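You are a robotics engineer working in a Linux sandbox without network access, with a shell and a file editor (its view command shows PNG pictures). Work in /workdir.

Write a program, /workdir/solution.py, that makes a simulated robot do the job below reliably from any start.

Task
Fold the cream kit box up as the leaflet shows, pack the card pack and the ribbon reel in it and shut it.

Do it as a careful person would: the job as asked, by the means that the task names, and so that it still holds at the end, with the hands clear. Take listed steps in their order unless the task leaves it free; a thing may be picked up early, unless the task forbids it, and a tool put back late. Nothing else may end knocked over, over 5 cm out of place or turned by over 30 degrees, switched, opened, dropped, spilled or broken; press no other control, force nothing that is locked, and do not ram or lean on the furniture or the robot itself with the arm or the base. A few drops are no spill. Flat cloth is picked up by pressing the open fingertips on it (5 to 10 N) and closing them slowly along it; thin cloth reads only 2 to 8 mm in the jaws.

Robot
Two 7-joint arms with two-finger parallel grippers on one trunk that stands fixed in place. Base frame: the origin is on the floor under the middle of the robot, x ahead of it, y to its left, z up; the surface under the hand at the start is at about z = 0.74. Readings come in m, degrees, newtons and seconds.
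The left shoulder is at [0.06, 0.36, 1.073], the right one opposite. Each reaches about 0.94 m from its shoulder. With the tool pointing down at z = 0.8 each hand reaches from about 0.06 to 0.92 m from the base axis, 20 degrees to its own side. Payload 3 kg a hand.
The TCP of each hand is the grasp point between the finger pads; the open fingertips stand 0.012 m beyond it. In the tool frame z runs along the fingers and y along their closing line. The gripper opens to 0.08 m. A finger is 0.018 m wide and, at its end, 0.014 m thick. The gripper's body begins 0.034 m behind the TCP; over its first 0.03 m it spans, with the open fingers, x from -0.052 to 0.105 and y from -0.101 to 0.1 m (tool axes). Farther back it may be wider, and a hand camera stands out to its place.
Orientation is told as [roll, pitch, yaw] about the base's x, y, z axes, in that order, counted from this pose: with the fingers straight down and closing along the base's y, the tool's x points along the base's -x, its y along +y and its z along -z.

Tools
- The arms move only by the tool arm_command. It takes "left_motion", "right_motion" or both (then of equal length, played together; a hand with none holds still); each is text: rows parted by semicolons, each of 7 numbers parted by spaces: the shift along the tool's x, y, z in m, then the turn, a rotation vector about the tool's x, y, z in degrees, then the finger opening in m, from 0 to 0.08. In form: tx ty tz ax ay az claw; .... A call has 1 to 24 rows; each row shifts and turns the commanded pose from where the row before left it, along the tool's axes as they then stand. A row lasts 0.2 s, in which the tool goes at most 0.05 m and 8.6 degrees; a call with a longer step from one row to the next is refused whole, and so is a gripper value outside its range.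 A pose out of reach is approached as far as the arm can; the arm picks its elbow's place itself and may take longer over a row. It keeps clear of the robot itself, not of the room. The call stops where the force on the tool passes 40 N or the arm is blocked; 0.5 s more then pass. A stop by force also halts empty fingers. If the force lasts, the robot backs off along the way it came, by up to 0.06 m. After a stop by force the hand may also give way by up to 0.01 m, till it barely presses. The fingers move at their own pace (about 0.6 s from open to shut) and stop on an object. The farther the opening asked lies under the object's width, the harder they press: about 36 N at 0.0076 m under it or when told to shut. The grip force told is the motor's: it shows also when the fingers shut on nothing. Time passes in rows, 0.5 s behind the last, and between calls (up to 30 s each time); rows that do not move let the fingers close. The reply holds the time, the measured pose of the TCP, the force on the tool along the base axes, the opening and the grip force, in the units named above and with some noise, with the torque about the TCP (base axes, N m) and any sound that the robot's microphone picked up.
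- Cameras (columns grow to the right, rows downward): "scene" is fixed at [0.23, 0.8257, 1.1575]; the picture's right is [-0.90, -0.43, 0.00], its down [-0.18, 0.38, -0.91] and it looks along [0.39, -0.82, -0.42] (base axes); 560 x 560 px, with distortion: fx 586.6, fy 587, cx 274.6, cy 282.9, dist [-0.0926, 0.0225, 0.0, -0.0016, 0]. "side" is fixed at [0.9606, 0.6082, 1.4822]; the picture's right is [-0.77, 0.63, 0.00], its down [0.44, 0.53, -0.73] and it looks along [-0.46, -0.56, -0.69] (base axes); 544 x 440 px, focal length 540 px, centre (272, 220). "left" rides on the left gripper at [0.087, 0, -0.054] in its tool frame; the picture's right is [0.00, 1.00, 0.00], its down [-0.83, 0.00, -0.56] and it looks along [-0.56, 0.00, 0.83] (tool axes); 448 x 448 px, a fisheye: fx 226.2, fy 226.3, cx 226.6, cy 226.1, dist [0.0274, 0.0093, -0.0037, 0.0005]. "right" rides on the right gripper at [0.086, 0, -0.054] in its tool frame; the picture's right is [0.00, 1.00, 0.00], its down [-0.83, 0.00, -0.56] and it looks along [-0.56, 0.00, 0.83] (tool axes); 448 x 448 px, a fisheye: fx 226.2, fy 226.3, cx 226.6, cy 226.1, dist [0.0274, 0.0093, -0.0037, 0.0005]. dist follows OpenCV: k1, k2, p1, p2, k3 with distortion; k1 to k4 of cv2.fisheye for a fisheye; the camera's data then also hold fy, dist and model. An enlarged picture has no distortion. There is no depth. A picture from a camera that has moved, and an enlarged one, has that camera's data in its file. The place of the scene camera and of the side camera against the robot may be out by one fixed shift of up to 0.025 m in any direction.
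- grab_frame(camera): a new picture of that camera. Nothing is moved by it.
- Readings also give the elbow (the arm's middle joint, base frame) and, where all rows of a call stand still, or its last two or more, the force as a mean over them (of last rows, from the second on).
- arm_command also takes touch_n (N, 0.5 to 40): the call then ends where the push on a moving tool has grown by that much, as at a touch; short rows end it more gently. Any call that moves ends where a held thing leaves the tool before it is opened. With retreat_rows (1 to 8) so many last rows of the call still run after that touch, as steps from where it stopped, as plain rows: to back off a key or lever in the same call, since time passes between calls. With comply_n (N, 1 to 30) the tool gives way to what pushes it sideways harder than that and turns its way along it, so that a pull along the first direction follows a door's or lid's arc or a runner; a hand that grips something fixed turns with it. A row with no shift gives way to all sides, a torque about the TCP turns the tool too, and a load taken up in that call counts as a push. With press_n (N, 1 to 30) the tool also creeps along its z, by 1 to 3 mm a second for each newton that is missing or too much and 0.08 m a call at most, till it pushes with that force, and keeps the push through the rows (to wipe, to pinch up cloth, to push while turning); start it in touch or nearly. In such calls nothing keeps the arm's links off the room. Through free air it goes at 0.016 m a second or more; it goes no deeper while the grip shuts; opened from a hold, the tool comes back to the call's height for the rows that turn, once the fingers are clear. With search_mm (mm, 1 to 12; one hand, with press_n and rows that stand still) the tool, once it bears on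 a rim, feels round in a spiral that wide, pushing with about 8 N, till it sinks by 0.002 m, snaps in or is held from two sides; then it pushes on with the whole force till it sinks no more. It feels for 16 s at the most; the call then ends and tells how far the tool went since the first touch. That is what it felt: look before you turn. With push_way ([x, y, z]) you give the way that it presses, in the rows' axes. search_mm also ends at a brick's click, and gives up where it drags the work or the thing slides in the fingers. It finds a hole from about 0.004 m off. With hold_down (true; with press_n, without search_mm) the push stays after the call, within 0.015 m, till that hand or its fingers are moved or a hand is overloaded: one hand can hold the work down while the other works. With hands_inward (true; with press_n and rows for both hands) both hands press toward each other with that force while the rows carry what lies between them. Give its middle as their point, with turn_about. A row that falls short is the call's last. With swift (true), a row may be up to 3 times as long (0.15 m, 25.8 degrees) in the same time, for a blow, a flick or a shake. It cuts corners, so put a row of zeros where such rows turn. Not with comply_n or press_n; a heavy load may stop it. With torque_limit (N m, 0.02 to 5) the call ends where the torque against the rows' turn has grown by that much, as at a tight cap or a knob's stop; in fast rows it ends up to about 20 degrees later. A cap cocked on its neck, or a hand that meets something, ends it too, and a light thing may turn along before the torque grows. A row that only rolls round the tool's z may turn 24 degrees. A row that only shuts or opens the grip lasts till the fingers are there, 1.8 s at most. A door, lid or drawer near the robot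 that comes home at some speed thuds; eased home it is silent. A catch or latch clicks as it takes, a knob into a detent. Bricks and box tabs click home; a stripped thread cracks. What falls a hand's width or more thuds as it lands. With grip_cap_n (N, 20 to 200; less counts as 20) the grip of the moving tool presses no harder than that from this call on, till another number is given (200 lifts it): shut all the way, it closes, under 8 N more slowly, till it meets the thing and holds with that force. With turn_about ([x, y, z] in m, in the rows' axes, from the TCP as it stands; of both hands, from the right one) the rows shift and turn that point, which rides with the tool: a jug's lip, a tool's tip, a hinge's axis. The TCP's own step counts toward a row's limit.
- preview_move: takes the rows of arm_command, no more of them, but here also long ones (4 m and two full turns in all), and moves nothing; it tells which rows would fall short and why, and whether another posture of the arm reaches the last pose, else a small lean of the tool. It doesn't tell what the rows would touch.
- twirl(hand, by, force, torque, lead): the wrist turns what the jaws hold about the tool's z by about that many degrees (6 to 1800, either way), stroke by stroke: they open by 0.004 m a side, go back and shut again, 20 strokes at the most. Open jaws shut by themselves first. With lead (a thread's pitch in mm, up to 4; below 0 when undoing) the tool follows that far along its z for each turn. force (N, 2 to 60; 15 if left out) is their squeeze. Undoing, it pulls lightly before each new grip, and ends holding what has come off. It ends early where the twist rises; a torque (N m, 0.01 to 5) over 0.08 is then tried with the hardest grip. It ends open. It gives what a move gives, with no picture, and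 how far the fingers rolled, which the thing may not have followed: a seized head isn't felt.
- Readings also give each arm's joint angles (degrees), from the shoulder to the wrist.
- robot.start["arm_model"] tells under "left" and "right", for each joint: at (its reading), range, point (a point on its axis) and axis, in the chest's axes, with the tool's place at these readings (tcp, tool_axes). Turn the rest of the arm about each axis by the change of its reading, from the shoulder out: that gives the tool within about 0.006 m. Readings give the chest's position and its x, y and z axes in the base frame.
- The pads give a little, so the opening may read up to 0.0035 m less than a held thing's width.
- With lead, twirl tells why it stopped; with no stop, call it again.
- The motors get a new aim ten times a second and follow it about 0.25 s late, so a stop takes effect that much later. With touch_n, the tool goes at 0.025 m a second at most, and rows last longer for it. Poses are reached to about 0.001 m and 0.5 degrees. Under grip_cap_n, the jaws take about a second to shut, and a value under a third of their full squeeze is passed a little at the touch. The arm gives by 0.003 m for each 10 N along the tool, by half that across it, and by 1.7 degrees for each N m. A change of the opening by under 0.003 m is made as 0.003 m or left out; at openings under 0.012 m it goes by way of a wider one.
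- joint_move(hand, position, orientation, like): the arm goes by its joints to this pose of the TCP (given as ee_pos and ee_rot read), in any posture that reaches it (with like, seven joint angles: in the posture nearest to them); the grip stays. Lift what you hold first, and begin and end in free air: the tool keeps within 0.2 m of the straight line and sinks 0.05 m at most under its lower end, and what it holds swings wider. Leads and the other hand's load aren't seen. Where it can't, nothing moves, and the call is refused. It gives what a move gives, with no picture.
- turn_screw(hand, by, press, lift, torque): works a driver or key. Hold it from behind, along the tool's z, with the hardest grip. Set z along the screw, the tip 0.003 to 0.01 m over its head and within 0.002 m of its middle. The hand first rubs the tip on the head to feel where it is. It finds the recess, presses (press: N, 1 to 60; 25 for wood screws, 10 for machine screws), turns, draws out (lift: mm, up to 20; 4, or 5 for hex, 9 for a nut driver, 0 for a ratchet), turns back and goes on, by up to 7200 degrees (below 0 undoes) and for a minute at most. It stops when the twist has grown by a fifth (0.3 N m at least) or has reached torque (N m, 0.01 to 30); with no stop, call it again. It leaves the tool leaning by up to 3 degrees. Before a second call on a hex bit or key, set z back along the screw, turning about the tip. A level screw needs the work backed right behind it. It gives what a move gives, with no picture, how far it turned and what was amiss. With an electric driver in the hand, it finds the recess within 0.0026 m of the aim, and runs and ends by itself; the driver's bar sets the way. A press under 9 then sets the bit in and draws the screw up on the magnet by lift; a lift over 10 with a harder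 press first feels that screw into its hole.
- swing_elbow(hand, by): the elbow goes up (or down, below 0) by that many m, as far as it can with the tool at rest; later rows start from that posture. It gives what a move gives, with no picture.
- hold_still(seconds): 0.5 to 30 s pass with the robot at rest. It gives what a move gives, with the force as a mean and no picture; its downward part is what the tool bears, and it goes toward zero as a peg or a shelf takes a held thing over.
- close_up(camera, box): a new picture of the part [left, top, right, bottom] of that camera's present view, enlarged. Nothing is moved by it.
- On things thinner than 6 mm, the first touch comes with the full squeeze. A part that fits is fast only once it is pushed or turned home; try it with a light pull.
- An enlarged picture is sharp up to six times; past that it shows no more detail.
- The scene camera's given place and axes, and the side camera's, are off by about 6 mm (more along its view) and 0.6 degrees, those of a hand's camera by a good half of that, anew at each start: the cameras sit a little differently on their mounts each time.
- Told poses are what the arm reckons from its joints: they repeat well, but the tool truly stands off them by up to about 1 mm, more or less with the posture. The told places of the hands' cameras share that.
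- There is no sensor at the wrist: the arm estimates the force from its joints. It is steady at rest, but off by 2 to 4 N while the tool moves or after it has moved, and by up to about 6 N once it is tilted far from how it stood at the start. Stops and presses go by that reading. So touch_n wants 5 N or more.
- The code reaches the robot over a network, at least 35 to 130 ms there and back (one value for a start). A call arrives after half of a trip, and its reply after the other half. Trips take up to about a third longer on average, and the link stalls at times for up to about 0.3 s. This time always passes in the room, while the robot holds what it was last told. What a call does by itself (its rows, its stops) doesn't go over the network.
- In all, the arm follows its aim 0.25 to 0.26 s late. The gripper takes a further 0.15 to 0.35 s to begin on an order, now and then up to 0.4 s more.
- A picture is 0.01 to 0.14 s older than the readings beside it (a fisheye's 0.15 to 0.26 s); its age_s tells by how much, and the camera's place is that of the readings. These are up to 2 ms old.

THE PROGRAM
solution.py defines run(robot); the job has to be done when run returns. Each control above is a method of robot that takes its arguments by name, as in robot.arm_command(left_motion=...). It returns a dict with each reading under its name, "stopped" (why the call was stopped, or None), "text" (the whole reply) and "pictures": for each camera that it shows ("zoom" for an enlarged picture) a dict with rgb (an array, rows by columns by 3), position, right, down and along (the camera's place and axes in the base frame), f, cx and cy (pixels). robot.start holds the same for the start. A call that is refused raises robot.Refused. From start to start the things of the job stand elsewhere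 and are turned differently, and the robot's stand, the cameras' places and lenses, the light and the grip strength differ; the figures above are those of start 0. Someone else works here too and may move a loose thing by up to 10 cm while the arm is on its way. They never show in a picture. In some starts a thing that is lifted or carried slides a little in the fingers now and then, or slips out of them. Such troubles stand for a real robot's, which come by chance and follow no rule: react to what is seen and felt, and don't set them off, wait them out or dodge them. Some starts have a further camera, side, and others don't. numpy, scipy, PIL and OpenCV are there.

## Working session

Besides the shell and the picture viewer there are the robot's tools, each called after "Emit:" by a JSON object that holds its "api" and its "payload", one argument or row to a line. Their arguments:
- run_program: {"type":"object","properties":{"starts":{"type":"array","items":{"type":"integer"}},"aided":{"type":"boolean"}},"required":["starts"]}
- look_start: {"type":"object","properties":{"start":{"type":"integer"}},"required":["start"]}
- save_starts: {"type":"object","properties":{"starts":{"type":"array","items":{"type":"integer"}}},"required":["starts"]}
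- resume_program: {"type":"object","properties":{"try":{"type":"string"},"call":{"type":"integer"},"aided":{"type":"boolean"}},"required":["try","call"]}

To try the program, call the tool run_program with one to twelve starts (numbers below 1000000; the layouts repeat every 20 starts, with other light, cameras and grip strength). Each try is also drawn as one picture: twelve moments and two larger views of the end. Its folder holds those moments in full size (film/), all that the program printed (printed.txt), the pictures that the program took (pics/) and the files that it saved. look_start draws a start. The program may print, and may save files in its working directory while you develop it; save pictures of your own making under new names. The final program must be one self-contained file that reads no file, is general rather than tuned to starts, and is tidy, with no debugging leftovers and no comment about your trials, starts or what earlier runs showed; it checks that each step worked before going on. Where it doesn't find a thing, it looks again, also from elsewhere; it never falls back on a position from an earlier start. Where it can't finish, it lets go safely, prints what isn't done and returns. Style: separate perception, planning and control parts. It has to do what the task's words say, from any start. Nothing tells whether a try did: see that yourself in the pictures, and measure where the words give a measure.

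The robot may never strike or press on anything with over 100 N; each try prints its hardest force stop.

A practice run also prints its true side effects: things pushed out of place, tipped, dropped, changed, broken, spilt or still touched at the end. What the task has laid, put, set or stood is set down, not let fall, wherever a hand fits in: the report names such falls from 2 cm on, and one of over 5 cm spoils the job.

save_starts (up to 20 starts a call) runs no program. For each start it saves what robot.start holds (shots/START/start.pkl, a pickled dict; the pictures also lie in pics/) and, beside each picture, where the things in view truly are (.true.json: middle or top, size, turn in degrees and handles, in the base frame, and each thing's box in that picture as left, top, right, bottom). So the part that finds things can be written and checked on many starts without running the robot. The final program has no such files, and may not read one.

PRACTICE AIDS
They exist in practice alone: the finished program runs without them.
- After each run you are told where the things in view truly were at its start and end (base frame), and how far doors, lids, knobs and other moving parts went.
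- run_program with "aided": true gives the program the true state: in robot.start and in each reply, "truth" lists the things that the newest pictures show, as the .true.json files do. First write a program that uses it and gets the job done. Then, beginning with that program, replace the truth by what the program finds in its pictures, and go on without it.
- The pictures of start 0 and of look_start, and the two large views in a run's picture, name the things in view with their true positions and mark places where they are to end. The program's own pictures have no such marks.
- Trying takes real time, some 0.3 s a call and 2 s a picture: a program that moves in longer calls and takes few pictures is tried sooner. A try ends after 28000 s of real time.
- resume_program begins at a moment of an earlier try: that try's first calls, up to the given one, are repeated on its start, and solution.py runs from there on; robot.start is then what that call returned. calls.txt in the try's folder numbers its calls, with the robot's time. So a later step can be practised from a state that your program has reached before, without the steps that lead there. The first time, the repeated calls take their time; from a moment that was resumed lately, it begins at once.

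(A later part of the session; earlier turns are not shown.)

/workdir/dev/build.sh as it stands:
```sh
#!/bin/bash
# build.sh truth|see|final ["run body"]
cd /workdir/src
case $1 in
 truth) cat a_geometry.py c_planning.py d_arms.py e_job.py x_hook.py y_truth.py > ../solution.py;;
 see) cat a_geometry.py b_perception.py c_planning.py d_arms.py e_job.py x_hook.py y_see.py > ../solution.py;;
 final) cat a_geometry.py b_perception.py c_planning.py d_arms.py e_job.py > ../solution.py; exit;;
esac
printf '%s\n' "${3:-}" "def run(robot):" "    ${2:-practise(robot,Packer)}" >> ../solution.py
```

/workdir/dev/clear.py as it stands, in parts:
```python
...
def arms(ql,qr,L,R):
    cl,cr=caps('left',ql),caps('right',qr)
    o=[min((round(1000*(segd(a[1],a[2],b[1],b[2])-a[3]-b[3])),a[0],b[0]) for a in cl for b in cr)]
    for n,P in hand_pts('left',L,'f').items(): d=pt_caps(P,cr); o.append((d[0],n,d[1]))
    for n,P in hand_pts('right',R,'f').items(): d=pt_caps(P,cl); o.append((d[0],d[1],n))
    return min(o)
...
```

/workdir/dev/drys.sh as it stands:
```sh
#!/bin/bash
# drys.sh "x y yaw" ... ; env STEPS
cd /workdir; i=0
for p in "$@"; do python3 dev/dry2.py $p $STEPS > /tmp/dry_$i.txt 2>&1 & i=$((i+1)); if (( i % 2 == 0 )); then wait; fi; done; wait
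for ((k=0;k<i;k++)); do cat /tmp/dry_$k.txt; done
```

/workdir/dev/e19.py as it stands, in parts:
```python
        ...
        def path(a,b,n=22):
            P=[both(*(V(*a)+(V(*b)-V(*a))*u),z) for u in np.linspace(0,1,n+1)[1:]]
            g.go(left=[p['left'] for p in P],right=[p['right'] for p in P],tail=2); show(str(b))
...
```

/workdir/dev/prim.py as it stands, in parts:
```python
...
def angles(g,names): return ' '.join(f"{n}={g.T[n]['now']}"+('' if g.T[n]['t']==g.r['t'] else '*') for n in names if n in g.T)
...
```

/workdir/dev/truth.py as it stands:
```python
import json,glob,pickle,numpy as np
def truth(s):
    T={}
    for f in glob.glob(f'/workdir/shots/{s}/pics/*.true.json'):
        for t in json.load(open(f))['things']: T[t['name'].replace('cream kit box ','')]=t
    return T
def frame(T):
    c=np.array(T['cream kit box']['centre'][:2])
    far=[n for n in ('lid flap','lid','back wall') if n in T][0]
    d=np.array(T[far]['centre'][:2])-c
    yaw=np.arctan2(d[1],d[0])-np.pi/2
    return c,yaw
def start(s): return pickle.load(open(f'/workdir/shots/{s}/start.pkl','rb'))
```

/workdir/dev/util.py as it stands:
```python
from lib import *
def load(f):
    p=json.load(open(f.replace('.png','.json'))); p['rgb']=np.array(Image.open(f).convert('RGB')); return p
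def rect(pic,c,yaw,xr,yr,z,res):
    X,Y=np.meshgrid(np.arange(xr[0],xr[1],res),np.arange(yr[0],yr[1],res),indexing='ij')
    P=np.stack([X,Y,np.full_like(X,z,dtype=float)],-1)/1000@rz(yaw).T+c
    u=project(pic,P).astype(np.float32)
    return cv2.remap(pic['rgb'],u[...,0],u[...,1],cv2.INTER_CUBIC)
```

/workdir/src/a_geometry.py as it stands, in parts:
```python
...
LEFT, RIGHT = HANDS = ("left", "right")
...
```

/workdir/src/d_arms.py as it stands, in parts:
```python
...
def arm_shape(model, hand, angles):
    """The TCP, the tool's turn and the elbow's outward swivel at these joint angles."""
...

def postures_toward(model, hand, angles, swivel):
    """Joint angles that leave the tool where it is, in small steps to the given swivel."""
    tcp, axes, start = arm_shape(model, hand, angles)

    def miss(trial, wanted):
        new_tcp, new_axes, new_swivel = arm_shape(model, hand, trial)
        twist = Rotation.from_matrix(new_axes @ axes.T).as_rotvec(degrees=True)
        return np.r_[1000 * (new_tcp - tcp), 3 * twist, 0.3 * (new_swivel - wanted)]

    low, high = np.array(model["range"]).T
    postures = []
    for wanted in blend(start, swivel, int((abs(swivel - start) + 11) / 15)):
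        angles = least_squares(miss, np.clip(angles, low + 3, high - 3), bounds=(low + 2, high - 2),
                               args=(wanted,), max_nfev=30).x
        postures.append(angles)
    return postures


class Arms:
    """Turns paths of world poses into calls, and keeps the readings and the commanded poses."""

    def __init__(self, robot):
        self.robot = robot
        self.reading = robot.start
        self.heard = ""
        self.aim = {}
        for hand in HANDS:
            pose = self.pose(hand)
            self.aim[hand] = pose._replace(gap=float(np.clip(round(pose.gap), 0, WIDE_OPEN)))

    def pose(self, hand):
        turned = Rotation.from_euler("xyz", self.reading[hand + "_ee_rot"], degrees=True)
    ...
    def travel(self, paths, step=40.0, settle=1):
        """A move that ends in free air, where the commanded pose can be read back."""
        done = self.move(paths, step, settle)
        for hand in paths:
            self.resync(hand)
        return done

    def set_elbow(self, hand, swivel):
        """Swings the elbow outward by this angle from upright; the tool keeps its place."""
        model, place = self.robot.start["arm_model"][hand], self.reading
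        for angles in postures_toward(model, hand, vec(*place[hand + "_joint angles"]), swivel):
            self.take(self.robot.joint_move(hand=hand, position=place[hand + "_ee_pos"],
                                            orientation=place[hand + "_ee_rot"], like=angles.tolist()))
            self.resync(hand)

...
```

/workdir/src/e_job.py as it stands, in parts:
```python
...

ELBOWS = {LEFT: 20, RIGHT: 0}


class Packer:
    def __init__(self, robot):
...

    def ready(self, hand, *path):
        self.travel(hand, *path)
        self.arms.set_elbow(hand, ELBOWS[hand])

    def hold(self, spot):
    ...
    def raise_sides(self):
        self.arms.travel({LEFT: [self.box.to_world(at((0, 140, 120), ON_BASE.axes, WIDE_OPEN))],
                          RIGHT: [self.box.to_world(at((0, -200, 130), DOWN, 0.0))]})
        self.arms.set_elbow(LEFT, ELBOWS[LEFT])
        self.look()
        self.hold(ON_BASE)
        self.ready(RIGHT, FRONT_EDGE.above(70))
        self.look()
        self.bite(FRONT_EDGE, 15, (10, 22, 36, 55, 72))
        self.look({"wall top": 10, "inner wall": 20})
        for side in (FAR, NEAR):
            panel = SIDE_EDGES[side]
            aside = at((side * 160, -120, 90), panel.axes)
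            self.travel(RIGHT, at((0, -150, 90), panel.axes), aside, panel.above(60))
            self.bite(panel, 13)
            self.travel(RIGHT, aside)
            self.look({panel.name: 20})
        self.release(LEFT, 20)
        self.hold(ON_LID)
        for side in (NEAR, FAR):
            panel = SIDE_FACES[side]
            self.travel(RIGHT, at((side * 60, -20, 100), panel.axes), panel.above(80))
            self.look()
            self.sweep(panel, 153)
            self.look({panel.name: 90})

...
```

```bash
cd /workdir; cat dev/clear.py dev/model.py dev/opt.py dev/ikfit.py; ls runs | tail -20; du -sh runs
```

```text
from model import *
from scipy.spatial import ConvexHull
from functools import lru_cache
def hull(P,d=7):
    H=ConvexHull(P); eq=np.unique(np.round(H.equations,4),axis=0); pts=[P[H.vertices]]
    for s in H.simplices:
        a,b,c=P[s]; n=max(1,int(max(np.linalg.norm(b-a),np.linalg.norm(c-a),np.linalg.norm(c-b))/d))
        pts.append(np.array([a+(b-a)*i/n+(c-a)*j/n for i in range(n+1) for j in range(n+1-i)]))
    pts=np.vstack(pts); _,i=np.unique(np.round(pts/d*1.2),axis=0,return_index=True)
    return eq,np.vstack([P[H.vertices],pts[i]])
@lru_cache(None)
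def parts(h,g):
    s=1 if h=='left' else -1
    P={'bar':np.vstack([boxc((-18,18),(-97,97),(-34,)),boxc((-20,20),(-102,102),(-42,-90)),boxc((-32,32),(-20,20),(-92,-100)),boxc((-10,10),(-s*102,),(-120,))]),
       'block':boxc((-52,-32),(-20,20),(-84,-44)),
       'cam':boxc((-13,13),(-13,13),(-26,0))@CAMR+V(87,0,-54),
       'stalk':np.vstack([boxc((85,92),(-5,5),(-62,-72)),boxc((20,27),(-5,5),(-95,-105))]),
       'pilot':np.vstack([boxc((-30,30),(s*88,),(-120,-102)),boxc((-42,42),(-30,30),(-150,-102))])}
    for t in (1,-1):
        P['f%d'%t]=np.vstack([boxc((-9,9),(t*g,t*(g+14)),(12,-6)),boxc((-10,10),(t*(g+12),t*(g+26)),(-34,))])
    return {n:hull(p,7 if n[0]!='f' else 5) for n,p in P.items()}
def sd(eq,p): return (p@eq[:,:3].T+eq[:,3]).max(1)
def hand_hand(L,R):
    out=[]
    (pl,Rl,gl),(pr,Rr,gr)=L,R
    M=Rl.T@Rr; t=Rl.T@(pr-pl)*1000
    A=parts('left',round(gl*500)); B=parts('right',round(gr*500))
    for b,(eb,qb) in B.items():
        qb=qb@M.T+t
        for a,(ea,qa) in A.items():
            d=sd(ea,qb).min()
            if d<40: d=max(d,sd(eb,(qa-t)@M).min())
            out.append((round(d),a,b))
    return min(out)
def hand_pts(h,H,skip=()):
    p,R,g=H
    return {n:q/1000@R.T+p for n,(e,q) in parts(h,round(g*500)).items() if n[0] not in skip}
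def pt_caps(P,C):
    out=[]
    for n,a,b,r in C:
        t=np.clip((P-a)@(b-a)/max((b-a)@(b-a),1e-9),0,1)
        out.append((round(1000*(np.linalg.norm(P-a-t[:,None]*(b-a),axis=1).min()-r)),n))
    return min(out)
@lru_cache(None)
def ppts(n):
    P=np.array(PANELS[n][3],float)
    E=np.vstack([P[i]+(P[(i+1)%len(P)]-P[i])*np.linspace(0,1,2+int(np.linalg.norm(P[(i+1)%len(P)]-P[i])/5))[:,None] for i in range(len(P))])
    G=np.array([(x,y) for x in np.arange(P[:,0].min(),P[:,0].max(),10) for y in np.arange(P[:,1].min(),P[:,1].max(),10) if cv2.pointPolygonTest(P.astype(np.float32),(x,y),False)>0]).reshape(-1,2)
    Q=np.vstack([E,G]); return np.c_[Q,np.full(len(Q),1.5)]
def hand_card(h,H,c,B,ang,fingers=False):
    p,R,g=H; out=[(99,'','')]
    for n in PANELS:
        Rp,t=ptf(n,ang); Q=ppts(n)@Rp.T+t; Q=Q[Q[:,2]>5]
        if not len(Q): continue
        Q=((Q/1000@B.T+c)-p)@R*1000
        for a,(e,q) in parts(h,round(g*500)).items():
            if a[0]=='f' and not fingers: continue
            out.append((round(sd(e,Q).min()-1.5),a,n))
    for a,P in hand_pts(h,H,'f').items(): out.append((round((P[:,2].min()-0.743)*1000),a,'flat'))
    return min(out)
def arms(ql,qr,L,R):
    cl,cr=caps('left',ql),caps('right',qr)
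    o=[min((round(1000*(segd(a[1],a[2],b[1],b[2])-a[3]-b[3])),a[0],b[0]) for a in cl for b in cr)]
    for n,P in hand_pts('left',L,'f').items(): d=pt_caps(P,cr); o.append((d[0],n,d[1]))
    for n,P in hand_pts('right',R,'f').items(): d=pt_caps(P,cl); o.append((d[0],d[1],n))
    return min(o)
def track(h,q,p,R):
    c,C,_,_=fk(h,q); w=Rot.from_matrix(R@C.T).as_rotvec(); n=max(1,int(np.linalg.norm(w)/0.15),int(np.linalg.norm(p-c)/0.04))
    for i in range(1,n+1): q,e=ik(h,q,c+(p-c)*i/n,Rot.from_rotvec(w*i/n).as_matrix()@C)
    return q,e
HOME={'left':[5.,4,0,117,0,59,5],'right':[5.,4,0,117,0,59,5]}
def ik_az(h,p,R,az,q=None,it=80):
    q=np.array(HOME[h] if q is None else q,float); lo,hi=np.array(AM[h]['range']).T
    want=V(np.cos(np.radians(az)),np.sin(np.radians(az)),0); z=R[:,2]; want=want-z*(want@z); want/=np.linalg.norm(want)
    wt=R.T@want
    c,C,pt,ax=fk(h,q); d=C.T@(pt[4]-c); sg=np.sign(ax[6]@C[:,2])
    q7=q[6]-sg*np.degrees(np.arctan2(d[0]*wt[1]-d[1]*wt[0],d[0]*wt[0]+d[1]*wt[1]))
    q7=(q7+45+180)%360-180-45
    q[6]=q7
    # start with the wrist offset where it is and swing it over
    c,C,pt,ax=fk(h,q)
    for _ in range(it):
        c,C,pt,ax=fk(h,q)
        e=np.r_[p-c,0.3*Rot.from_matrix(R@C.T).as_rotvec()]
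        if np.linalg.norm(e)<1e-4: break
        e*=min(1,0.05/np.linalg.norm(e))
        J=np.vstack([np.cross(ax,c-pt).T,0.3*ax.T])[:,:6]
        dq=np.degrees(np.linalg.solve(J.T@J+1e-4*np.eye(6),J.T@e)); q[:6]+=dq*min(1,15/np.abs(dq).max())
    return q,np.linalg.norm(e),round(min((q-lo).min(),(hi-q).min()))
from util import *
import truth as TR
S0=TR.start(16); AM=S0['arm_model']; CH=V(0,0,1.073)
def fk(h,q,AM=AM):
    m=AM[h]; R=np.eye(3); t=np.zeros(3); Ts=[]; ax=[]; pt=[]
    for i in range(7):
        a=V(*m['axis'][i]); a/=np.linalg.norm(a); p=V(*m['point'][i])
        ax.append(R@a); pt.append(R@p+t+CH)
        Ri=Rot.from_rotvec(a*np.radians(q[i]-m['at'][i])).as_matrix()
        t=t+R@(p-Ri@p); R=R@Ri
    return R@V(*m['tcp'])+t+CH, R@np.array(m['tool_axes']).T, np.array(pt), np.array(ax)
def ik(h,q,p,R,it=60):
    q=np.array(q,float); lo,hi=np.array(AM[h]['range']).T
    for _ in range(it):
        c,C,pt,ax=fk(h,q)
        e=np.r_[p-c,0.3*Rot.from_matrix(R@C.T).as_rotvec()]
        if np.linalg.norm(e)<1e-4: break
        e*=min(1,0.04/np.linalg.norm(e))
        J=np.vstack([np.cross(ax,c-pt).T,0.3*ax.T])
        q=np.clip(q+np.degrees(J.T@np.linalg.solve(J@J.T+1e-5*np.eye(6),e)),lo,hi)
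    return q,np.linalg.norm(e)
def caps(h,q):
    c,C,pt,ax=fk(h,q); sg=1 if h=='right' else -1
    w=pt[4]; f=ax[4]*sg; a6=-sg*ax[5]; z=C[:,2]; j7=c-z*0.207
    o=np.cross(f,a6)
    return [('upper',pt[1],pt[2],0.06),('elbow',pt[3]-ax[3]*0.06,pt[3]+ax[3]*0.06,0.06),
      ('fore',w-f*0.31,w-f*0.21,0.06),('fore2',w-f*0.2-a6*0.08,w-f*0.0-a6*0.085,0.03),
      ('w6',w-a6*0.065,w+a6*0.01,0.052),('w6b',w,j7,0.045),('l7',j7-z*0.035,j7+z*0.06,0.046)]
def segd(a,b,c,d):
    t=np.linspace(0,1,25)[:,None]; A=a+(b-a)*t; B=c+(d-c)*t
    return np.linalg.norm(A[:,None]-B[None],axis=2).min()
def armdist(ql,qr):
    return sorted((round(1000*(segd(a[1],a[2],b[1],b[2])-a[3]-b[3])),a[0],b[0]) for a in caps('left',ql) for b in caps('right',qr))[:2]
def boxc(x,y,z): return np.array([[a,b,c] for a in x for b in y for c in z],float)
CAMR=np.array([[-0.83,0,-0.56],[0,1,0],[-0.56,0,0.83]])
def hand_parts(gap):
    g=gap*500
    P={'bar':np.vstack([boxc((-20,20),(-95,95),(-34,)),boxc((-28,28),(-101,101),(-45,-90))]),
       'block':boxc((-52,-32),(-20,20),(-84,-44)),
       'cam':boxc((-13,13),(-13,13),(-26,0))@CAMR+V(87,0,-54),
       'pilot':boxc((-40,40),(0,95),(-135,-100))}
    for s in (1,-1):
        P['f%d'%s]=np.vstack([boxc((-9,9),(s*g,s*(g+14)),(12,-6)),boxc((-10,10),(s*(g+12),s*(g+26)),(-34,))])
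    return P
def overlay(pic,h,q,gap,im,pose=None):
    c,C,_,_=fk(h,q)
    if pose: c,C=pose
    for n,p in hand_parts(gap).items():
        u=project(pic,p/1000@C.T+c)
        cv2.polylines(im,[cv2.convexHull((u*16).astype(np.int32))],True,(0,255,0),1,cv2.LINE_AA,4)
    if q is not None:
      sp=np.random.default_rng(0).normal(size=(400,3)); sp/=np.linalg.norm(sp,axis=1)[:,None]
      for n,a,b,r in caps(h,q):
        P=np.vstack([a+sp*r,b+sp*r])
        if ((P-pic['position'])@pic['along']).min()<0.1: continue
        cv2.polylines(im,[cv2.convexHull((project(pic,P)*16).astype(np.int32))],True,(255,0,0),1,cv2.LINE_AA,4)

def sym(h): return h+[(-x,y) for x,y in h[::-1]]
PANELS={
 'base':(None,None,None,sym([(86.5,-66.5),(86.5,66.5)])),
 'front':('base',(0,-66.5),(-1,0),sym([(86.5,-66.5),(88,-73),(88,-119.5)])),
 'top':('front',(0,-119.5),(-1,0),sym([(84,-119.5),(84,-126.5)])),
 'inner':('top',(0,-126.5),(-1,0),sym([(83.7,-126.5),(81,-177.5),(65.5,-177.5),(63.5,-180.5),(31.5,-180.5),(29.5,-177.5)])),
 'back':('base',(0,66.5),(1,0),sym([(86.5,66.5),(86.5,119.6)])),
 'lid':('back',(0,119.6),(1,0),sym([(82.5,119.6),(82.5,242.7)])),
 'flap':('lid',(0,242.7),(1,0),sym([(77,242.7),(65.3,287)]))}
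for n,s in (('L',-1),('R',1)):
    f=lambda h:[(s*x,y) for x,y in h]
    PANELS['side'+n]=('base',(s*86.5,0),(0,-s),f([(86.5,-63.5),(139.5,-63.5),(139.5,63.5),(86.5,63.5)]))
    PANELS['earF'+n]=('side'+n,(0,-63.3),(-1,0),f([(89.5,-63.5),(137.3,-63.5),(137.3,-103),(128,-123),(89.5,-123)]))
    PANELS['earB'+n]=('side'+n,(0,63.3),(1,0),f([(89.5,63.5),(137.3,63.5),(137.3,103),(128,123),(89.5,123)]))
    PANELS['wing'+n]=('lid',(s*82,0),(0,-s),f([(82.5,125.5),(90.5,127.5),(100,133.5),(108.5,143),(118,158),(126.5,175),(126.5,219),(82.5,236)]))
def ptf(n,ang):
    par,pv,ax,_=PANELS[n]
    if par is None: return np.eye(3),np.zeros(3)
    R0,t0=ptf(par,ang); R=Rot.from_rotvec(V(*ax,0)*np.radians(ang.get(n,0))).as_matrix(); p=V(*pv,1.5)
    return R0@R,t0+R0@(p-R@p)
def ppoly(n,ang,z=3):
    R,t=ptf(n,ang); P=np.array(PANELS[n][3],float); return np.c_[P,np.full(len(P),z)]@R.T+t
def draw_box(pic,im,c,yaw,ang={},col=(0,0,255)):
    for n in PANELS:
        P=ppoly(n,ang); P=np.vstack([P[i]+(P[(i+1)%len(P)]-P[i])*np.linspace(0,1,8)[:,None] for i in range(len(P))])
        cv2.polylines(im,[(project(pic,P/1000@rz(yaw).T+c)*16).astype(np.int32)],True,col,1,cv2.LINE_AA,4)
def up(p,k):
    p=dict(p); p['rgb']=cv2.resize(p['rgb'],None,fx=k,fy=k,interpolation=cv2.INTER_CUBIC)
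    for a in ('f','fy'):
        if a in p: p[a]*=k
    for a in ('cx','cy'): p[a]=(p[a]+0.5)*k-0.5
    return p
import sys; sys.path.insert(0,'/workdir/dev')
from clear import *
Q0={h:np.array(S0[h+'_joint angles'],float) for h in ('left','right')}
SG={}
for h in Q0:
    q=Q0[h].copy(); C0=fk(h,q)[1]; q[6]+=10; SG[h]=np.sign(Rot.from_matrix(fk(h,q)[1]@C0.T).as_rotvec()[2])
def solve(h,box,tip,yaw,lx,ly,off,gap):
    R=rx(-ly)@ry(lx)@rz(yaw)@DOWN; c=V(box[0],box[1],0.74); p=c+V(*tip)/1000-R@V(*off)/1000
    q=Q0[h].copy(); q[6]+=SG[h]*yaw
    q,e=track(h,q,p+V(0,0,0.06),R); q,e=track(h,q,p,R)
    lo,hi=np.array(AM[h]['range']).T
    return (p,R,gap/1000),q,e*1000,np.minimum(q-lo,hi-q).min(),c
def holdspec(X,Y,yaw,lx,ly,gap,z=3):
    R=rx(-ly)@ry(lx)@rz(yaw)@DOWN
    return ((X,Y,z+9*abs(R[2,0])+(gap/2+14)*abs(R[2,1])),yaw,lx,ly,(0,0,12),gap)
def ev(boxes,hh,hold,works,verbose=False,leaf=185):
    hw='left' if hh=='right' else 'right'; o=dict(hand=(999,),arm=(999,),lim=(999,),err=(0,),card=(999,),leaf=(999,))
    for b in boxes:
        H=solve(hh,b,*hold)
        for k,(w,ang) in enumerate(works):
            W=solve(hw,b,*w); L,R=(H,W) if hh=='left' else (W,H)
            o['arm']=min(o['arm'],arms(L[1],R[1],L[0],R[0])+(b,k))
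            o['lim']=min(o['lim'],(round(H[3]),hh,b),(round(W[3]),hw,b,k)); o['err']=max(o['err'],(round(H[2]),hh,b),(round(W[2]),hw,b,k))
            if b is boxes[0]:
                o['hand']=min(o['hand'],hand_hand(L[0],R[0])+(k,))
                o['card']=min(o['card'],hand_card(hh,H[0],H[4],np.eye(3),ang,True if False else False)+('h',k),hand_card(hw,W[0],W[4],np.eye(3),ang)+('w',k))
                for h,S in ((hh,H),(hw,W)):
                    for n,P in hand_pts(h,S[0]).items():
                        P=(P-S[4])*1000; o['leaf']=min(o['leaf'],(round((leaf+0.72*P[:,2]-P[:,0]).min()*0.81),h,n))
    sc=min(o['hand'][0]-18,(o['arm'][0]-45)*0.6,o['lim'][0]-8,(o['card'][0]-4)*3,o['leaf'][0]-8)-5*max(0,o['err'][0]-1)
    return (sc,o) if verbose else sc
def search(f,x0,lo,hi,n=150,seed=0):
    rng=np.random.default_rng(seed); x=V(*x0); lo,hi=V(*lo),V(*hi); best=f(x)
    for i in range(n):
        y=np.clip(x+rng.normal(size=len(x))*(hi-lo)*0.25*(1-i/n*0.8)*(rng.random(len(x))<0.5),lo,hi).round(); s=f(y)
        if s>best: best,x=s,y
    return best,x
import os
os.environ['OMP_NUM_THREADS']=os.environ['OPENBLAS_NUM_THREADS']='1'
import sys,pickle; sys.path.insert(0,'/workdir/dev')
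from clear import *
def data(d):
    C=[c for c in pickle.load(open(f'/workdir/runs/{d}/rec.pkl','rb')) if c[1]=='arm_command']; out=[]
    for a,b in zip(C[:-1],C[1:]):
        for h in ('left','right'):
            if h+'_motion' in b[2] and not b[3]['stopped']:
                out.append((b[0],h,np.array(a[3][h+'_joint angles']),np.array([[float(v) for v in r.split()] for r in b[2][h+'_motion'].split(';')]),np.array(b[3][h+'_joint angles']),b[3]['t']-a[3]['t']))
    return out
def null(h,q):
    c,C,pt,ax=fk(h,q); J=np.vstack([np.cross(ax,c-pt).T,ax.T]); n=np.linalg.svd(J)[2][-1]; return n*np.sign(n[2])
if __name__=='__main__':
    for n,h,q0,rows,q1,dt in data(sys.argv[1]):
        q=q0.copy(); p,R,_,_=fk(h,q)
        for r in rows:
            p=p+R@r[:3]; R=R@Rot.from_rotvec(r[3:6],degrees=True).as_matrix(); q,e=ik(h,q,p,R)
        d=(q1-q)@null(h,q)
        if abs(d)>1.5 or n%15==0: print(n,h[0],len(rows),f'{dt:.1f}',np.round(q1).astype(int),'moved',np.abs(q1-q0).max().round(),'null',d.round(1),null(h,q).round(1))
038_start16
039_start16
040_start16
041_start16
042_start16
043_start16
044_start16
045_start16
046_start16
047_start16
048_start16
049_start16
050_start16
051_start16
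052_start16
053_start1
053_start11
053_start15
054_start0
054_start18
286M	runs
```

View /workdir/start0/pics/000_scene.png

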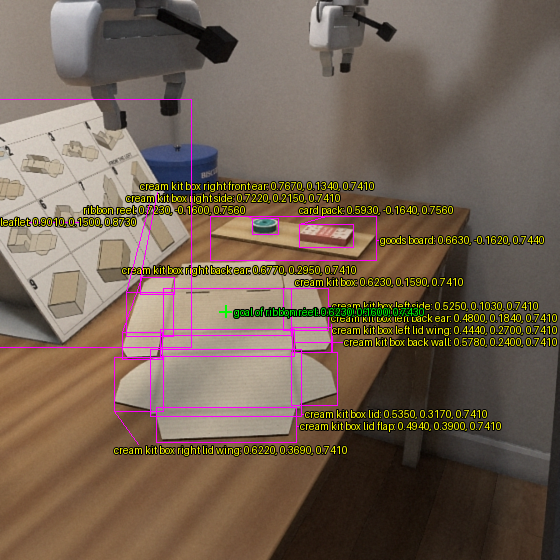

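```bash
cd /workdir; cat dev/ikreal.py; python3 - <<'E'
import sys; sys.path.insert(0,'dev')
from model import *
for h in ('left','right'):
    print(AM[h]['range']); print(np.round(AM[h]['point'],3).tolist()); print(AM[h]['at']); print(np.round(AM[h]['axis'],2).tolist())
E
SET="ELBOWS={LEFT:0,RIGHT:0}" Q=1 dev/drys.sh "416 120 0" "488 90 0"
```

```text
from clear import *
def step(h,q,p,R): return ik(h,q,p,R,it=8)
def swing(h,q,by):
    p,R,pt,ax=fk(h,q); z0=pt[3][2]; lo,hi=np.array(AM[h]['range']).T
    for _ in range(60):
        c,C,pt,ax=fk(h,q); J=np.vstack([np.cross(ax,c-pt).T,ax.T]); n=np.linalg.svd(J)[2][-1]
        d=(fk(h,q+n)[2][3][2]-pt[3][2]); q1,e=ik(h,q+3*n*np.sign(d),p,R,it=5)
        if e>1e-3 or fk(h,q1)[2][3][2]<pt[3][2]+1e-4 or pt[3][2]>z0+by: break
        q=q1
    return q
[[-164.0, 164.0], [-99.0, 99.0], [-164.0, 164.0], [6.0, 174.0], [-164.0, 164.0], [-33.0, 179.0], [-209.0, 119.0]]
[[0.06, 0.36, 0.0], [0.06, 0.36, 0.0], [0.138, 0.335, 0.305], [0.211, 0.304, 0.284], [0.558, 0.159, 0.171], [0.558, 0.159, 0.171], [0.639, 0.124, 0.064]]
[17.8, 14.94, 4.77, 103.96, -1.48, 61.18, 23.02]
[[0.0, 0.0, -1.0], [0.31, 0.95, 0.0], [-0.25, 0.08, -0.97], [0.38, 0.92, -0.02], [-0.81, 0.34, 0.48], [0.39, 0.92, 0.0], [0.0, -0.0, 1.0]]
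[[-164.0, 164.0], [-99.0, 99.0], [-164.0, 164.0], [6.0, 174.0], [-164.0, 164.0], [-33.0, 179.0], [-209.0, 119.0]]
[[0.06, -0.36, 0.0], [0.06, -0.36, 0.0], [-0.092, -0.365, 0.277], [-0.02, -0.356, 0.317], [0.354, -0.321, 0.202], [0.354, -0.321, 0.202], [0.442, -0.314, 0.095]]
[2.01, -28.75, 4.63, 147.84, 2.53, 60.84, 4.8]
[[0.0, 0.0, 1.0], [-0.04, 1.0, 0.0], [-0.48, -0.02, 0.88], [-0.11, 0.99, -0.04], [0.87, 0.07, -0.49], [-0.08, 1.0, -0.0], [0.0, -0.0, -1.0]]
#91 lim(0,l4,fold_ears:176/fold_ear:89) err(34,l,fold_ears:176/fold_ear:89) [ -9.  -7.  43. 171.  30.  13. -40.] [ 18.  35.  25. 139.   6.  -1. -59.]
#110 wall(-560,raise_front_wall:191/ready:36) [ 14.  25.   7. 136.  75.  27.  40.] [  6.  26.  13. 148. -81. -31. 100.]
#114 lim(0,r6,raise_front_wall:194) err(3,r,raise_front_wall:194) wall(-543,raise_front_wall:197) [ 14.  25.   7. 136.  75.  27.  40.] [-43.  35.  77. 149. -56.  15.  81.]
#125 wall(-612,lock_front_wall:206/ready:36) [  9.  21.   1. 150.  84.  29.  18.] [ 39.   5.   0. 148.  73.  24. -29.]
#199 arms(16,w6,l7,crease_flap:251/ready:36) [  3.   8. -11. 150.  -3.  30. -95.] [ 62.  51.  -1.  95.  -6.  23. -22.]
#211 arms(-9,w6,l7,crease_flap:255/bite:72) [  4.   8. -12. 150.  -3.  30. -95.] [ 62.  51.  -1.  95.  -6.  23. -22.]
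#215 arms(-14,w6,l7,crease_flap:257/sweep:84) [  4.   6. -10. 150.   1.  32. -96.] [ 62.  51.  -1.  95.  -6.  23. -22.]
#223 arms(8,w6,l7,raise_back_wall:261/release:46) [   1.   10.    2.  146.   42.   30. -125.] [  49.   38.    8.  117.   82.   11. -116.]
#230 arms(-23,w6,fore2,raise_back_wall:273) [  22.   -7.  -39.  158.   32.   40. -133.] [  49.   38.    8.  117.   82.   11. -116.]
#235 arms(17,block,w6,raise_back_wall:284) [  20.   12.  -42.  149.   60.   65. -160.] [ 55.  22.   0. 126.  63.  17. -94.]
#268 arms(-12,fore2,fore2,shut_lid:316) [ 80.  11. -43. 136.   3.  40.  35.] [ 58.  -8. -20. 160.  -6.  29. -47.]
[416.0, 120.0, 0.0] calls 268 t 632 dev 31
#194 arms(24,w6,pilot,crease_flap:251/ready:36) [-10.  16.   7. 136.  -7.  36. -87.] [ 56.  52.  -0.  92.  -3.  24. -31.]
#206 arms(3,w6,l7,crease_flap:255/bite:72) [-11.  16.   7. 136.  -8.  36. -87.] [ 56.  52.  -0.  92.  -3.  24. -31.]
#210 arms(-4,w6,l7,crease_flap:257/sweep:84) [-11.  15.   9. 137.  -4.  37. -89.] [ 56.  52.  -0.  92.  -3.  24. -31.]
#218 arms(16,w6,l7,raise_back_wall:261/release:46) [ -19.   20.   24.  134.   26.   29. -109.] [  41.   40.    7.  114.   70.   16. -111.]
#225 arms(-16,w6,fore2,raise_back_wall:273) [  -8.    4.   -1.  146.   39.   42. -132.] [  41.   40.    7.  114.   70.   16. -111.]
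#230 arms(23,block,w6,raise_back_wall:284) [ -16.   15.    1.  140.   57.   58. -151.] [ 47.  25.  -0. 121.  57.  23. -95.]
#263 arms(7,fore2,w6,shut_lid:316) [ 47.  19. -12. 120.  -2.  45.  37.] [ 48.  -2. -19. 152.  -1.  30. -59.]
[488.0, 90.0, 0.0] calls 263 t 632 dev 13
```

```bash
cd /workdir; python3 - <<'E'
import re
s=open('src/d_arms.py').read()
a=s.index('def postures_toward'); b=s.index('class Arms')
s=s[:a]+'''def postures_toward(model, hand, angles, swivel):
    """Joint angles that leave the tool where it is, in small steps toward the given swivel.

    The steps are taken on the third joint, which is kept from winding up.
    """
    tcp, axes, start = arm_shape(model, hand, angles)
    low, high = np.delete(model["range"], 2, axis=0).T

    def miss(others, third):
        new_tcp, new_axes, _ = arm_shape(model, hand, np.insert(others, 2, third))
        return np.r_[1000 * (new_tcp - tcp), 3 * Rotation.from_matrix(new_axes @ axes.T).as_rotvec(degrees=True)]

    def cost(third, reached):
        return abs(reached - swivel) + 0.05 * abs(third) + max(0.0, abs(third) - 65)

    best, lowest = [], cost(angles[2], start) - 2
    for way in (-1, 1):
        others, path = np.clip(np.delete(angles, 2), low + 2, high - 2), []
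        for third in np.arange(angles[2], 70 * way, 3 * way)[1:]:
            fit = least_squares(miss, others, bounds=(low + 1, high - 1), args=(third,), max_nfev=20)
            others = fit.x
            path.append(np.insert(others, 2, third))
            reached = arm_shape(model, hand, path[-1])[2]
            if fit.cost > 0.5 or abs(reached - swivel) > abs(start - swivel) + 8:
                break
            if cost(third, reached) < lowest:
                best, lowest = list(path), cost(third, reached)
    return best[::-5][::-1]


'''+s[b:]
open('src/d_arms.py','w').write(s)
s=open('src/e_job.py').read()
s=s.replace('''ELBOWS = {LEFT: 20, RIGHT: 0}


''','')
s=s.replace('''    def ready(self, hand, *path):
        self.travel(hand, *path)
        self.arms.set_elbow(hand, ELBOWS[hand])
''','''    def ready(self, hand, *path, elbow=0):
        self.travel(hand, *path)
        self.arms.set_elbow(hand, elbow)
''').replace("self.arms.set_elbow(LEFT, ELBOWS[LEFT])","self.arms.set_elbow(LEFT, 0)")
open('src/e_job.py','w').write(s)
E
dev/build.sh truth "t(robot)" "
def t(robot):
    R=Rec(robot); A=Arms(R)
    A.travel({LEFT:[at((460,400,900),attitude(-90))],RIGHT:[at((450,-100,900),attitude(0,0,-30))]})
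    for h,sw in ((LEFT,25),(LEFT,0),(LEFT,-20),(LEFT,0),(RIGHT,-20),(RIGHT,0)):
        m=robot.start['arm_model'][h]; q=vec(*A.reading[h+'_joint angles']); t0=A.reading['t']; p0=A.pose(h)
        ps=postures_toward(m,h,q,sw); A.set_elbow(h,sw); q1=vec(*A.reading[h+'_joint angles'])
        print(h,sw,len(ps),q,'->',ps[-1] if ps else None,'got',q1,'sw',arm_shape(m,h,q1)[2].round(),'dt',round(A.reading['t']-t0,1),A.pose(h).position-p0.position,A.reading['stopped'],A.force(h))
    print(A.reading['text'])
"
```

```text
(no output)
```

Emit:
{"api": "run_program", "payload": {
  "starts": [15],
  "aided": true
}}

```text
start 15: the program ran to its end; ended at 29 s after 19 calls; force stops 0; side effects: none; picture: runs/055_start15/film.png
truly, at the start (base frame, m): cream kit box middle [0.422, 0.168, 0.741], turned 0.0 degrees; card pack middle [0.446, -0.186, 0.756], turned -76.0 degrees; cream kit box inside top [0.422, 0.17, 0.743], turned 0.0 degrees; ribbon reel middle [0.573, -0.162, 0.756], turned -79.0 degrees; leaflet middle [0.721, 0.217, 0.873], turned -101.0 degrees; cream kit box right back ear middle [0.534, 0.261, 0.741], turned to 0.0 degrees (shut 90.0, open 0.0); cream kit box right lid wing middle [0.523, 0.352, 0.741], turned to 0.0 degrees (shut 90.0, open 0.0); cream kit box right side middle [0.535, 0.168, 0.741], turned to -0.0 degrees (shut 90.0, open 0.0); cream kit box back wall middle [0.421, 0.261, 0.741], turned to -0.0 degrees (shut 90.0, open 0.0); cream kit box lid middle [0.421, 0.349, 0.741], turned to -0.0 degrees (shut 90.0, open 0.0); cream kit box lid flap middle [0.421, 0.433, 0.741], turned to 0.0 degrees (shut 90.0, open 0.0); goods board middle [0.515, -0.173, 0.744], turned -79.0 degrees; cream kit box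 right front ear middle [0.535, 0.076, 0.741], turned to -0.0 degrees (shut 90.0, open 0.0); cream kit box left lid wing middle [0.319, 0.352, 0.741], turned to 0.0 degrees (shut 90.0, open 0.0); cream kit box left back ear middle [0.308, 0.26, 0.741], turned to 0.0 degrees (shut 90.0, open 0.0); cream kit box front wall middle [0.422, 0.075, 0.741], turned to -0.0 degrees (shut 90.0, open 0.0)
truly, at the end (base frame, m): cream kit box middle [0.422, 0.168, 0.741], turned 0.0 degrees; card pack middle [0.446, -0.186, 0.756], turned -76.0 degrees; cream kit box inside top [0.422, 0.17, 0.743], turned 0.0 degrees; ribbon reel middle [0.573, -0.162, 0.756], turned -79.0 degrees; cream kit box lid flap middle [0.421, 0.433, 0.741], turned to 0.0 degrees (shut 90.0, open 0.0); cream kit box lid middle [0.421, 0.349, 0.741], turned to -0.0 degrees (shut 90.0, open 0.0); cream kit box right lid wing middle [0.523, 0.352, 0.741], turned to 0.0 degrees (shut 90.0, open 0.0); goods board middle [0.515, -0.173, 0.744], turned -79.0 degrees; cream kit box inner wall middle [0.422, 0.015, 0.741], turned to 0.0 degrees (shut 90.0, open 0.0); cream kit box back wall middle [0.421, 0.261, 0.741], turned to -0.0 degrees (shut 90.0, open 0.0); cream kit box left lid wing middle [0.319, 0.352, 0.741], turned to 0.0 degrees (shut 90.0, open 0.0); cream kit box wall top middle [0.422, 0.045, 0.741], turned to -0.0 degrees (shut 90.0, open 0.0); cream kit box right back ear middle [0.534, 0.261, 0.741], turned to 0.0 degrees (shut 90.0, open 0.0); cream kit box front wall middle [0.422, 0.075, 0.741], turned to -0.0 degrees (shut 90.0, open 0.0); cream kit box right front ear middle [0.535, 0.076, 0.741], turned to -0.0 degrees (shut 90.0, open 0.0); cream kit box left back ear middle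 [0.308, 0.26, 0.741], turned to 0.0 degrees (shut 90.0, open 0.0)
truly, parts that move: cream kit box right back ear turns from 90 (shut) to 0 (open) degrees: 0 at the start, 0 to 0 on the way, 0 at the end; cream kit box right lid wing turns from 90 (shut) to 0 (open) degrees: 0 at the start, 0 to 0 on the way, 0 at the end; cream kit box right side turns from 90 (shut) to 0 (open) degrees: -0 at the start, -0 to -0 on the way, -0 at the end; cream kit box back wall turns from 90 (shut) to 0 (open) degrees: -0 at the start, -0 to -0 on the way, -0 at the end; cream kit box lid turns from 90 (shut) to 0 (open) degrees: -0 at the start, -0 to -0 on the way, -0 at the end; cream kit box lid flap turns from 90 (shut) to 0 (open) degrees: 0 at the start, 0 to 0 on the way, 0 at the end; cream kit box right front ear turns from 90 (shut) to 0 (open) degrees: -0 at the start, -0 to -0 on the way, -0 at the end; cream kit box left lid wing turns from 90 (shut) to 0 (open) degrees: 0 at the start, 0 to 0 on the way, 0 at the end
left 25 4 [  4.9  -8.3 -11.  155.3  -2.6  32.9 -93.8] -> [ 55.4 -17.3 -65.  154.2 -26.7  36.3 -76.5] got [ 53.8 -16.4 -63.3 154.4 -25.3  35.9 -77.4] sw 15.0 dt 5.6 [ 0.  -0.1 -0.3] None [ 0.3 -0.3 -0.7]
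left 0 5 [ 53.8 -16.4 -63.3 154.4 -25.3  35.9 -77.4] -> [ -5.4  -8.1  -0.3 155.4   0.1  32.8 -95.7] got [ -0.6  -8.1  -5.3 155.3  -1.1  32.8 -94.7] sw 1.0 dt 7.0 [0.4 0.  0.2] None [ 2.7 -0.3 -0.6]
left -20 5 [ -0.6  -8.1  -5.3 155.3  -1.1  32.8 -94.7] -> [ -65.6  -16.4   63.7  154.3   25.8   36.  -114. ] got [ -61.6  -14.6   59.2  154.5   22.4   35.3 -111.7] sw -13.0 dt 6.7 [-0.1  0.   0.3] None [ 0.6  0.1 -0.6]
left 0 4 [ -61.6  -14.6   59.2  154.5   22.4   35.3 -111.7] -> [ -4.9  -8.1  -0.8 155.3   0.2  32.9 -95.7] got [ -5.9  -8.1   0.3 155.3   0.3  32.9 -95.7] sw -0.0 dt 6.1 [ 0.3 -0.1  0. ] None [2.1 1.  0.4]
right -20 0 [ 27.6   0.2   2.6 147.8  60.3  29.6 -22.6] -> None got [ 27.6   0.2   2.6 147.8  60.3  29.6 -22.6] sw 0.0 dt 0.0 [0. 0. 0.] None [ 4.1  1.8 -0.4]
right 0 0 [ 27.6   0.2   2.6 147.8  60.3  29.6 -22.6] -> None got [ 27.6   0.2   2.6 147.8  60.3  29.6 -22.6] sw 0.0 dt 0.0 [0. 0. 0.] None [ 4.1  1.8 -0.4]
t: 28.6
left_ee_pos: [0.4605, 0.3994, 0.9123]
left_ee_rot: [-0.1, -0.1, -89.8]
left_ft_force: [2.1, 1.0, 0.4]
left_ft_torque: [-0.1, 0.21, 0.02]
left_finger_gap: 0.0799
left_gripper_force: 0.1
left_joint angles: [-5.9, -8.1, 0.3, 155.3, 0.3, 32.9, -95.7]
left_elbow: [0.097, 0.363, 1.3971]
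right_ee_pos: [0.45, -0.1068, 0.9104]
right_ee_rot: [29.9, 0.0, -0.2]
right_ft_force: [4.1, 1.8, -0.4]
right_ft_torque: [-0.09, 0.08, 0.17]
right_finger_gap: 0.0799
right_gripper_force: 0.1
right_joint angles: [27.6, 0.2, 2.6, 147.8, 60.3, 29.6, -22.6]
right_elbow: [0.132, -0.318, 1.389]
chest position: [0.0002, 0.0001, 1.073]
chest axes: [[1.0, 0.0, 0.0], [0.0, 1.0, -0.0002], [0.0, 0.0002, 1.0]]
```

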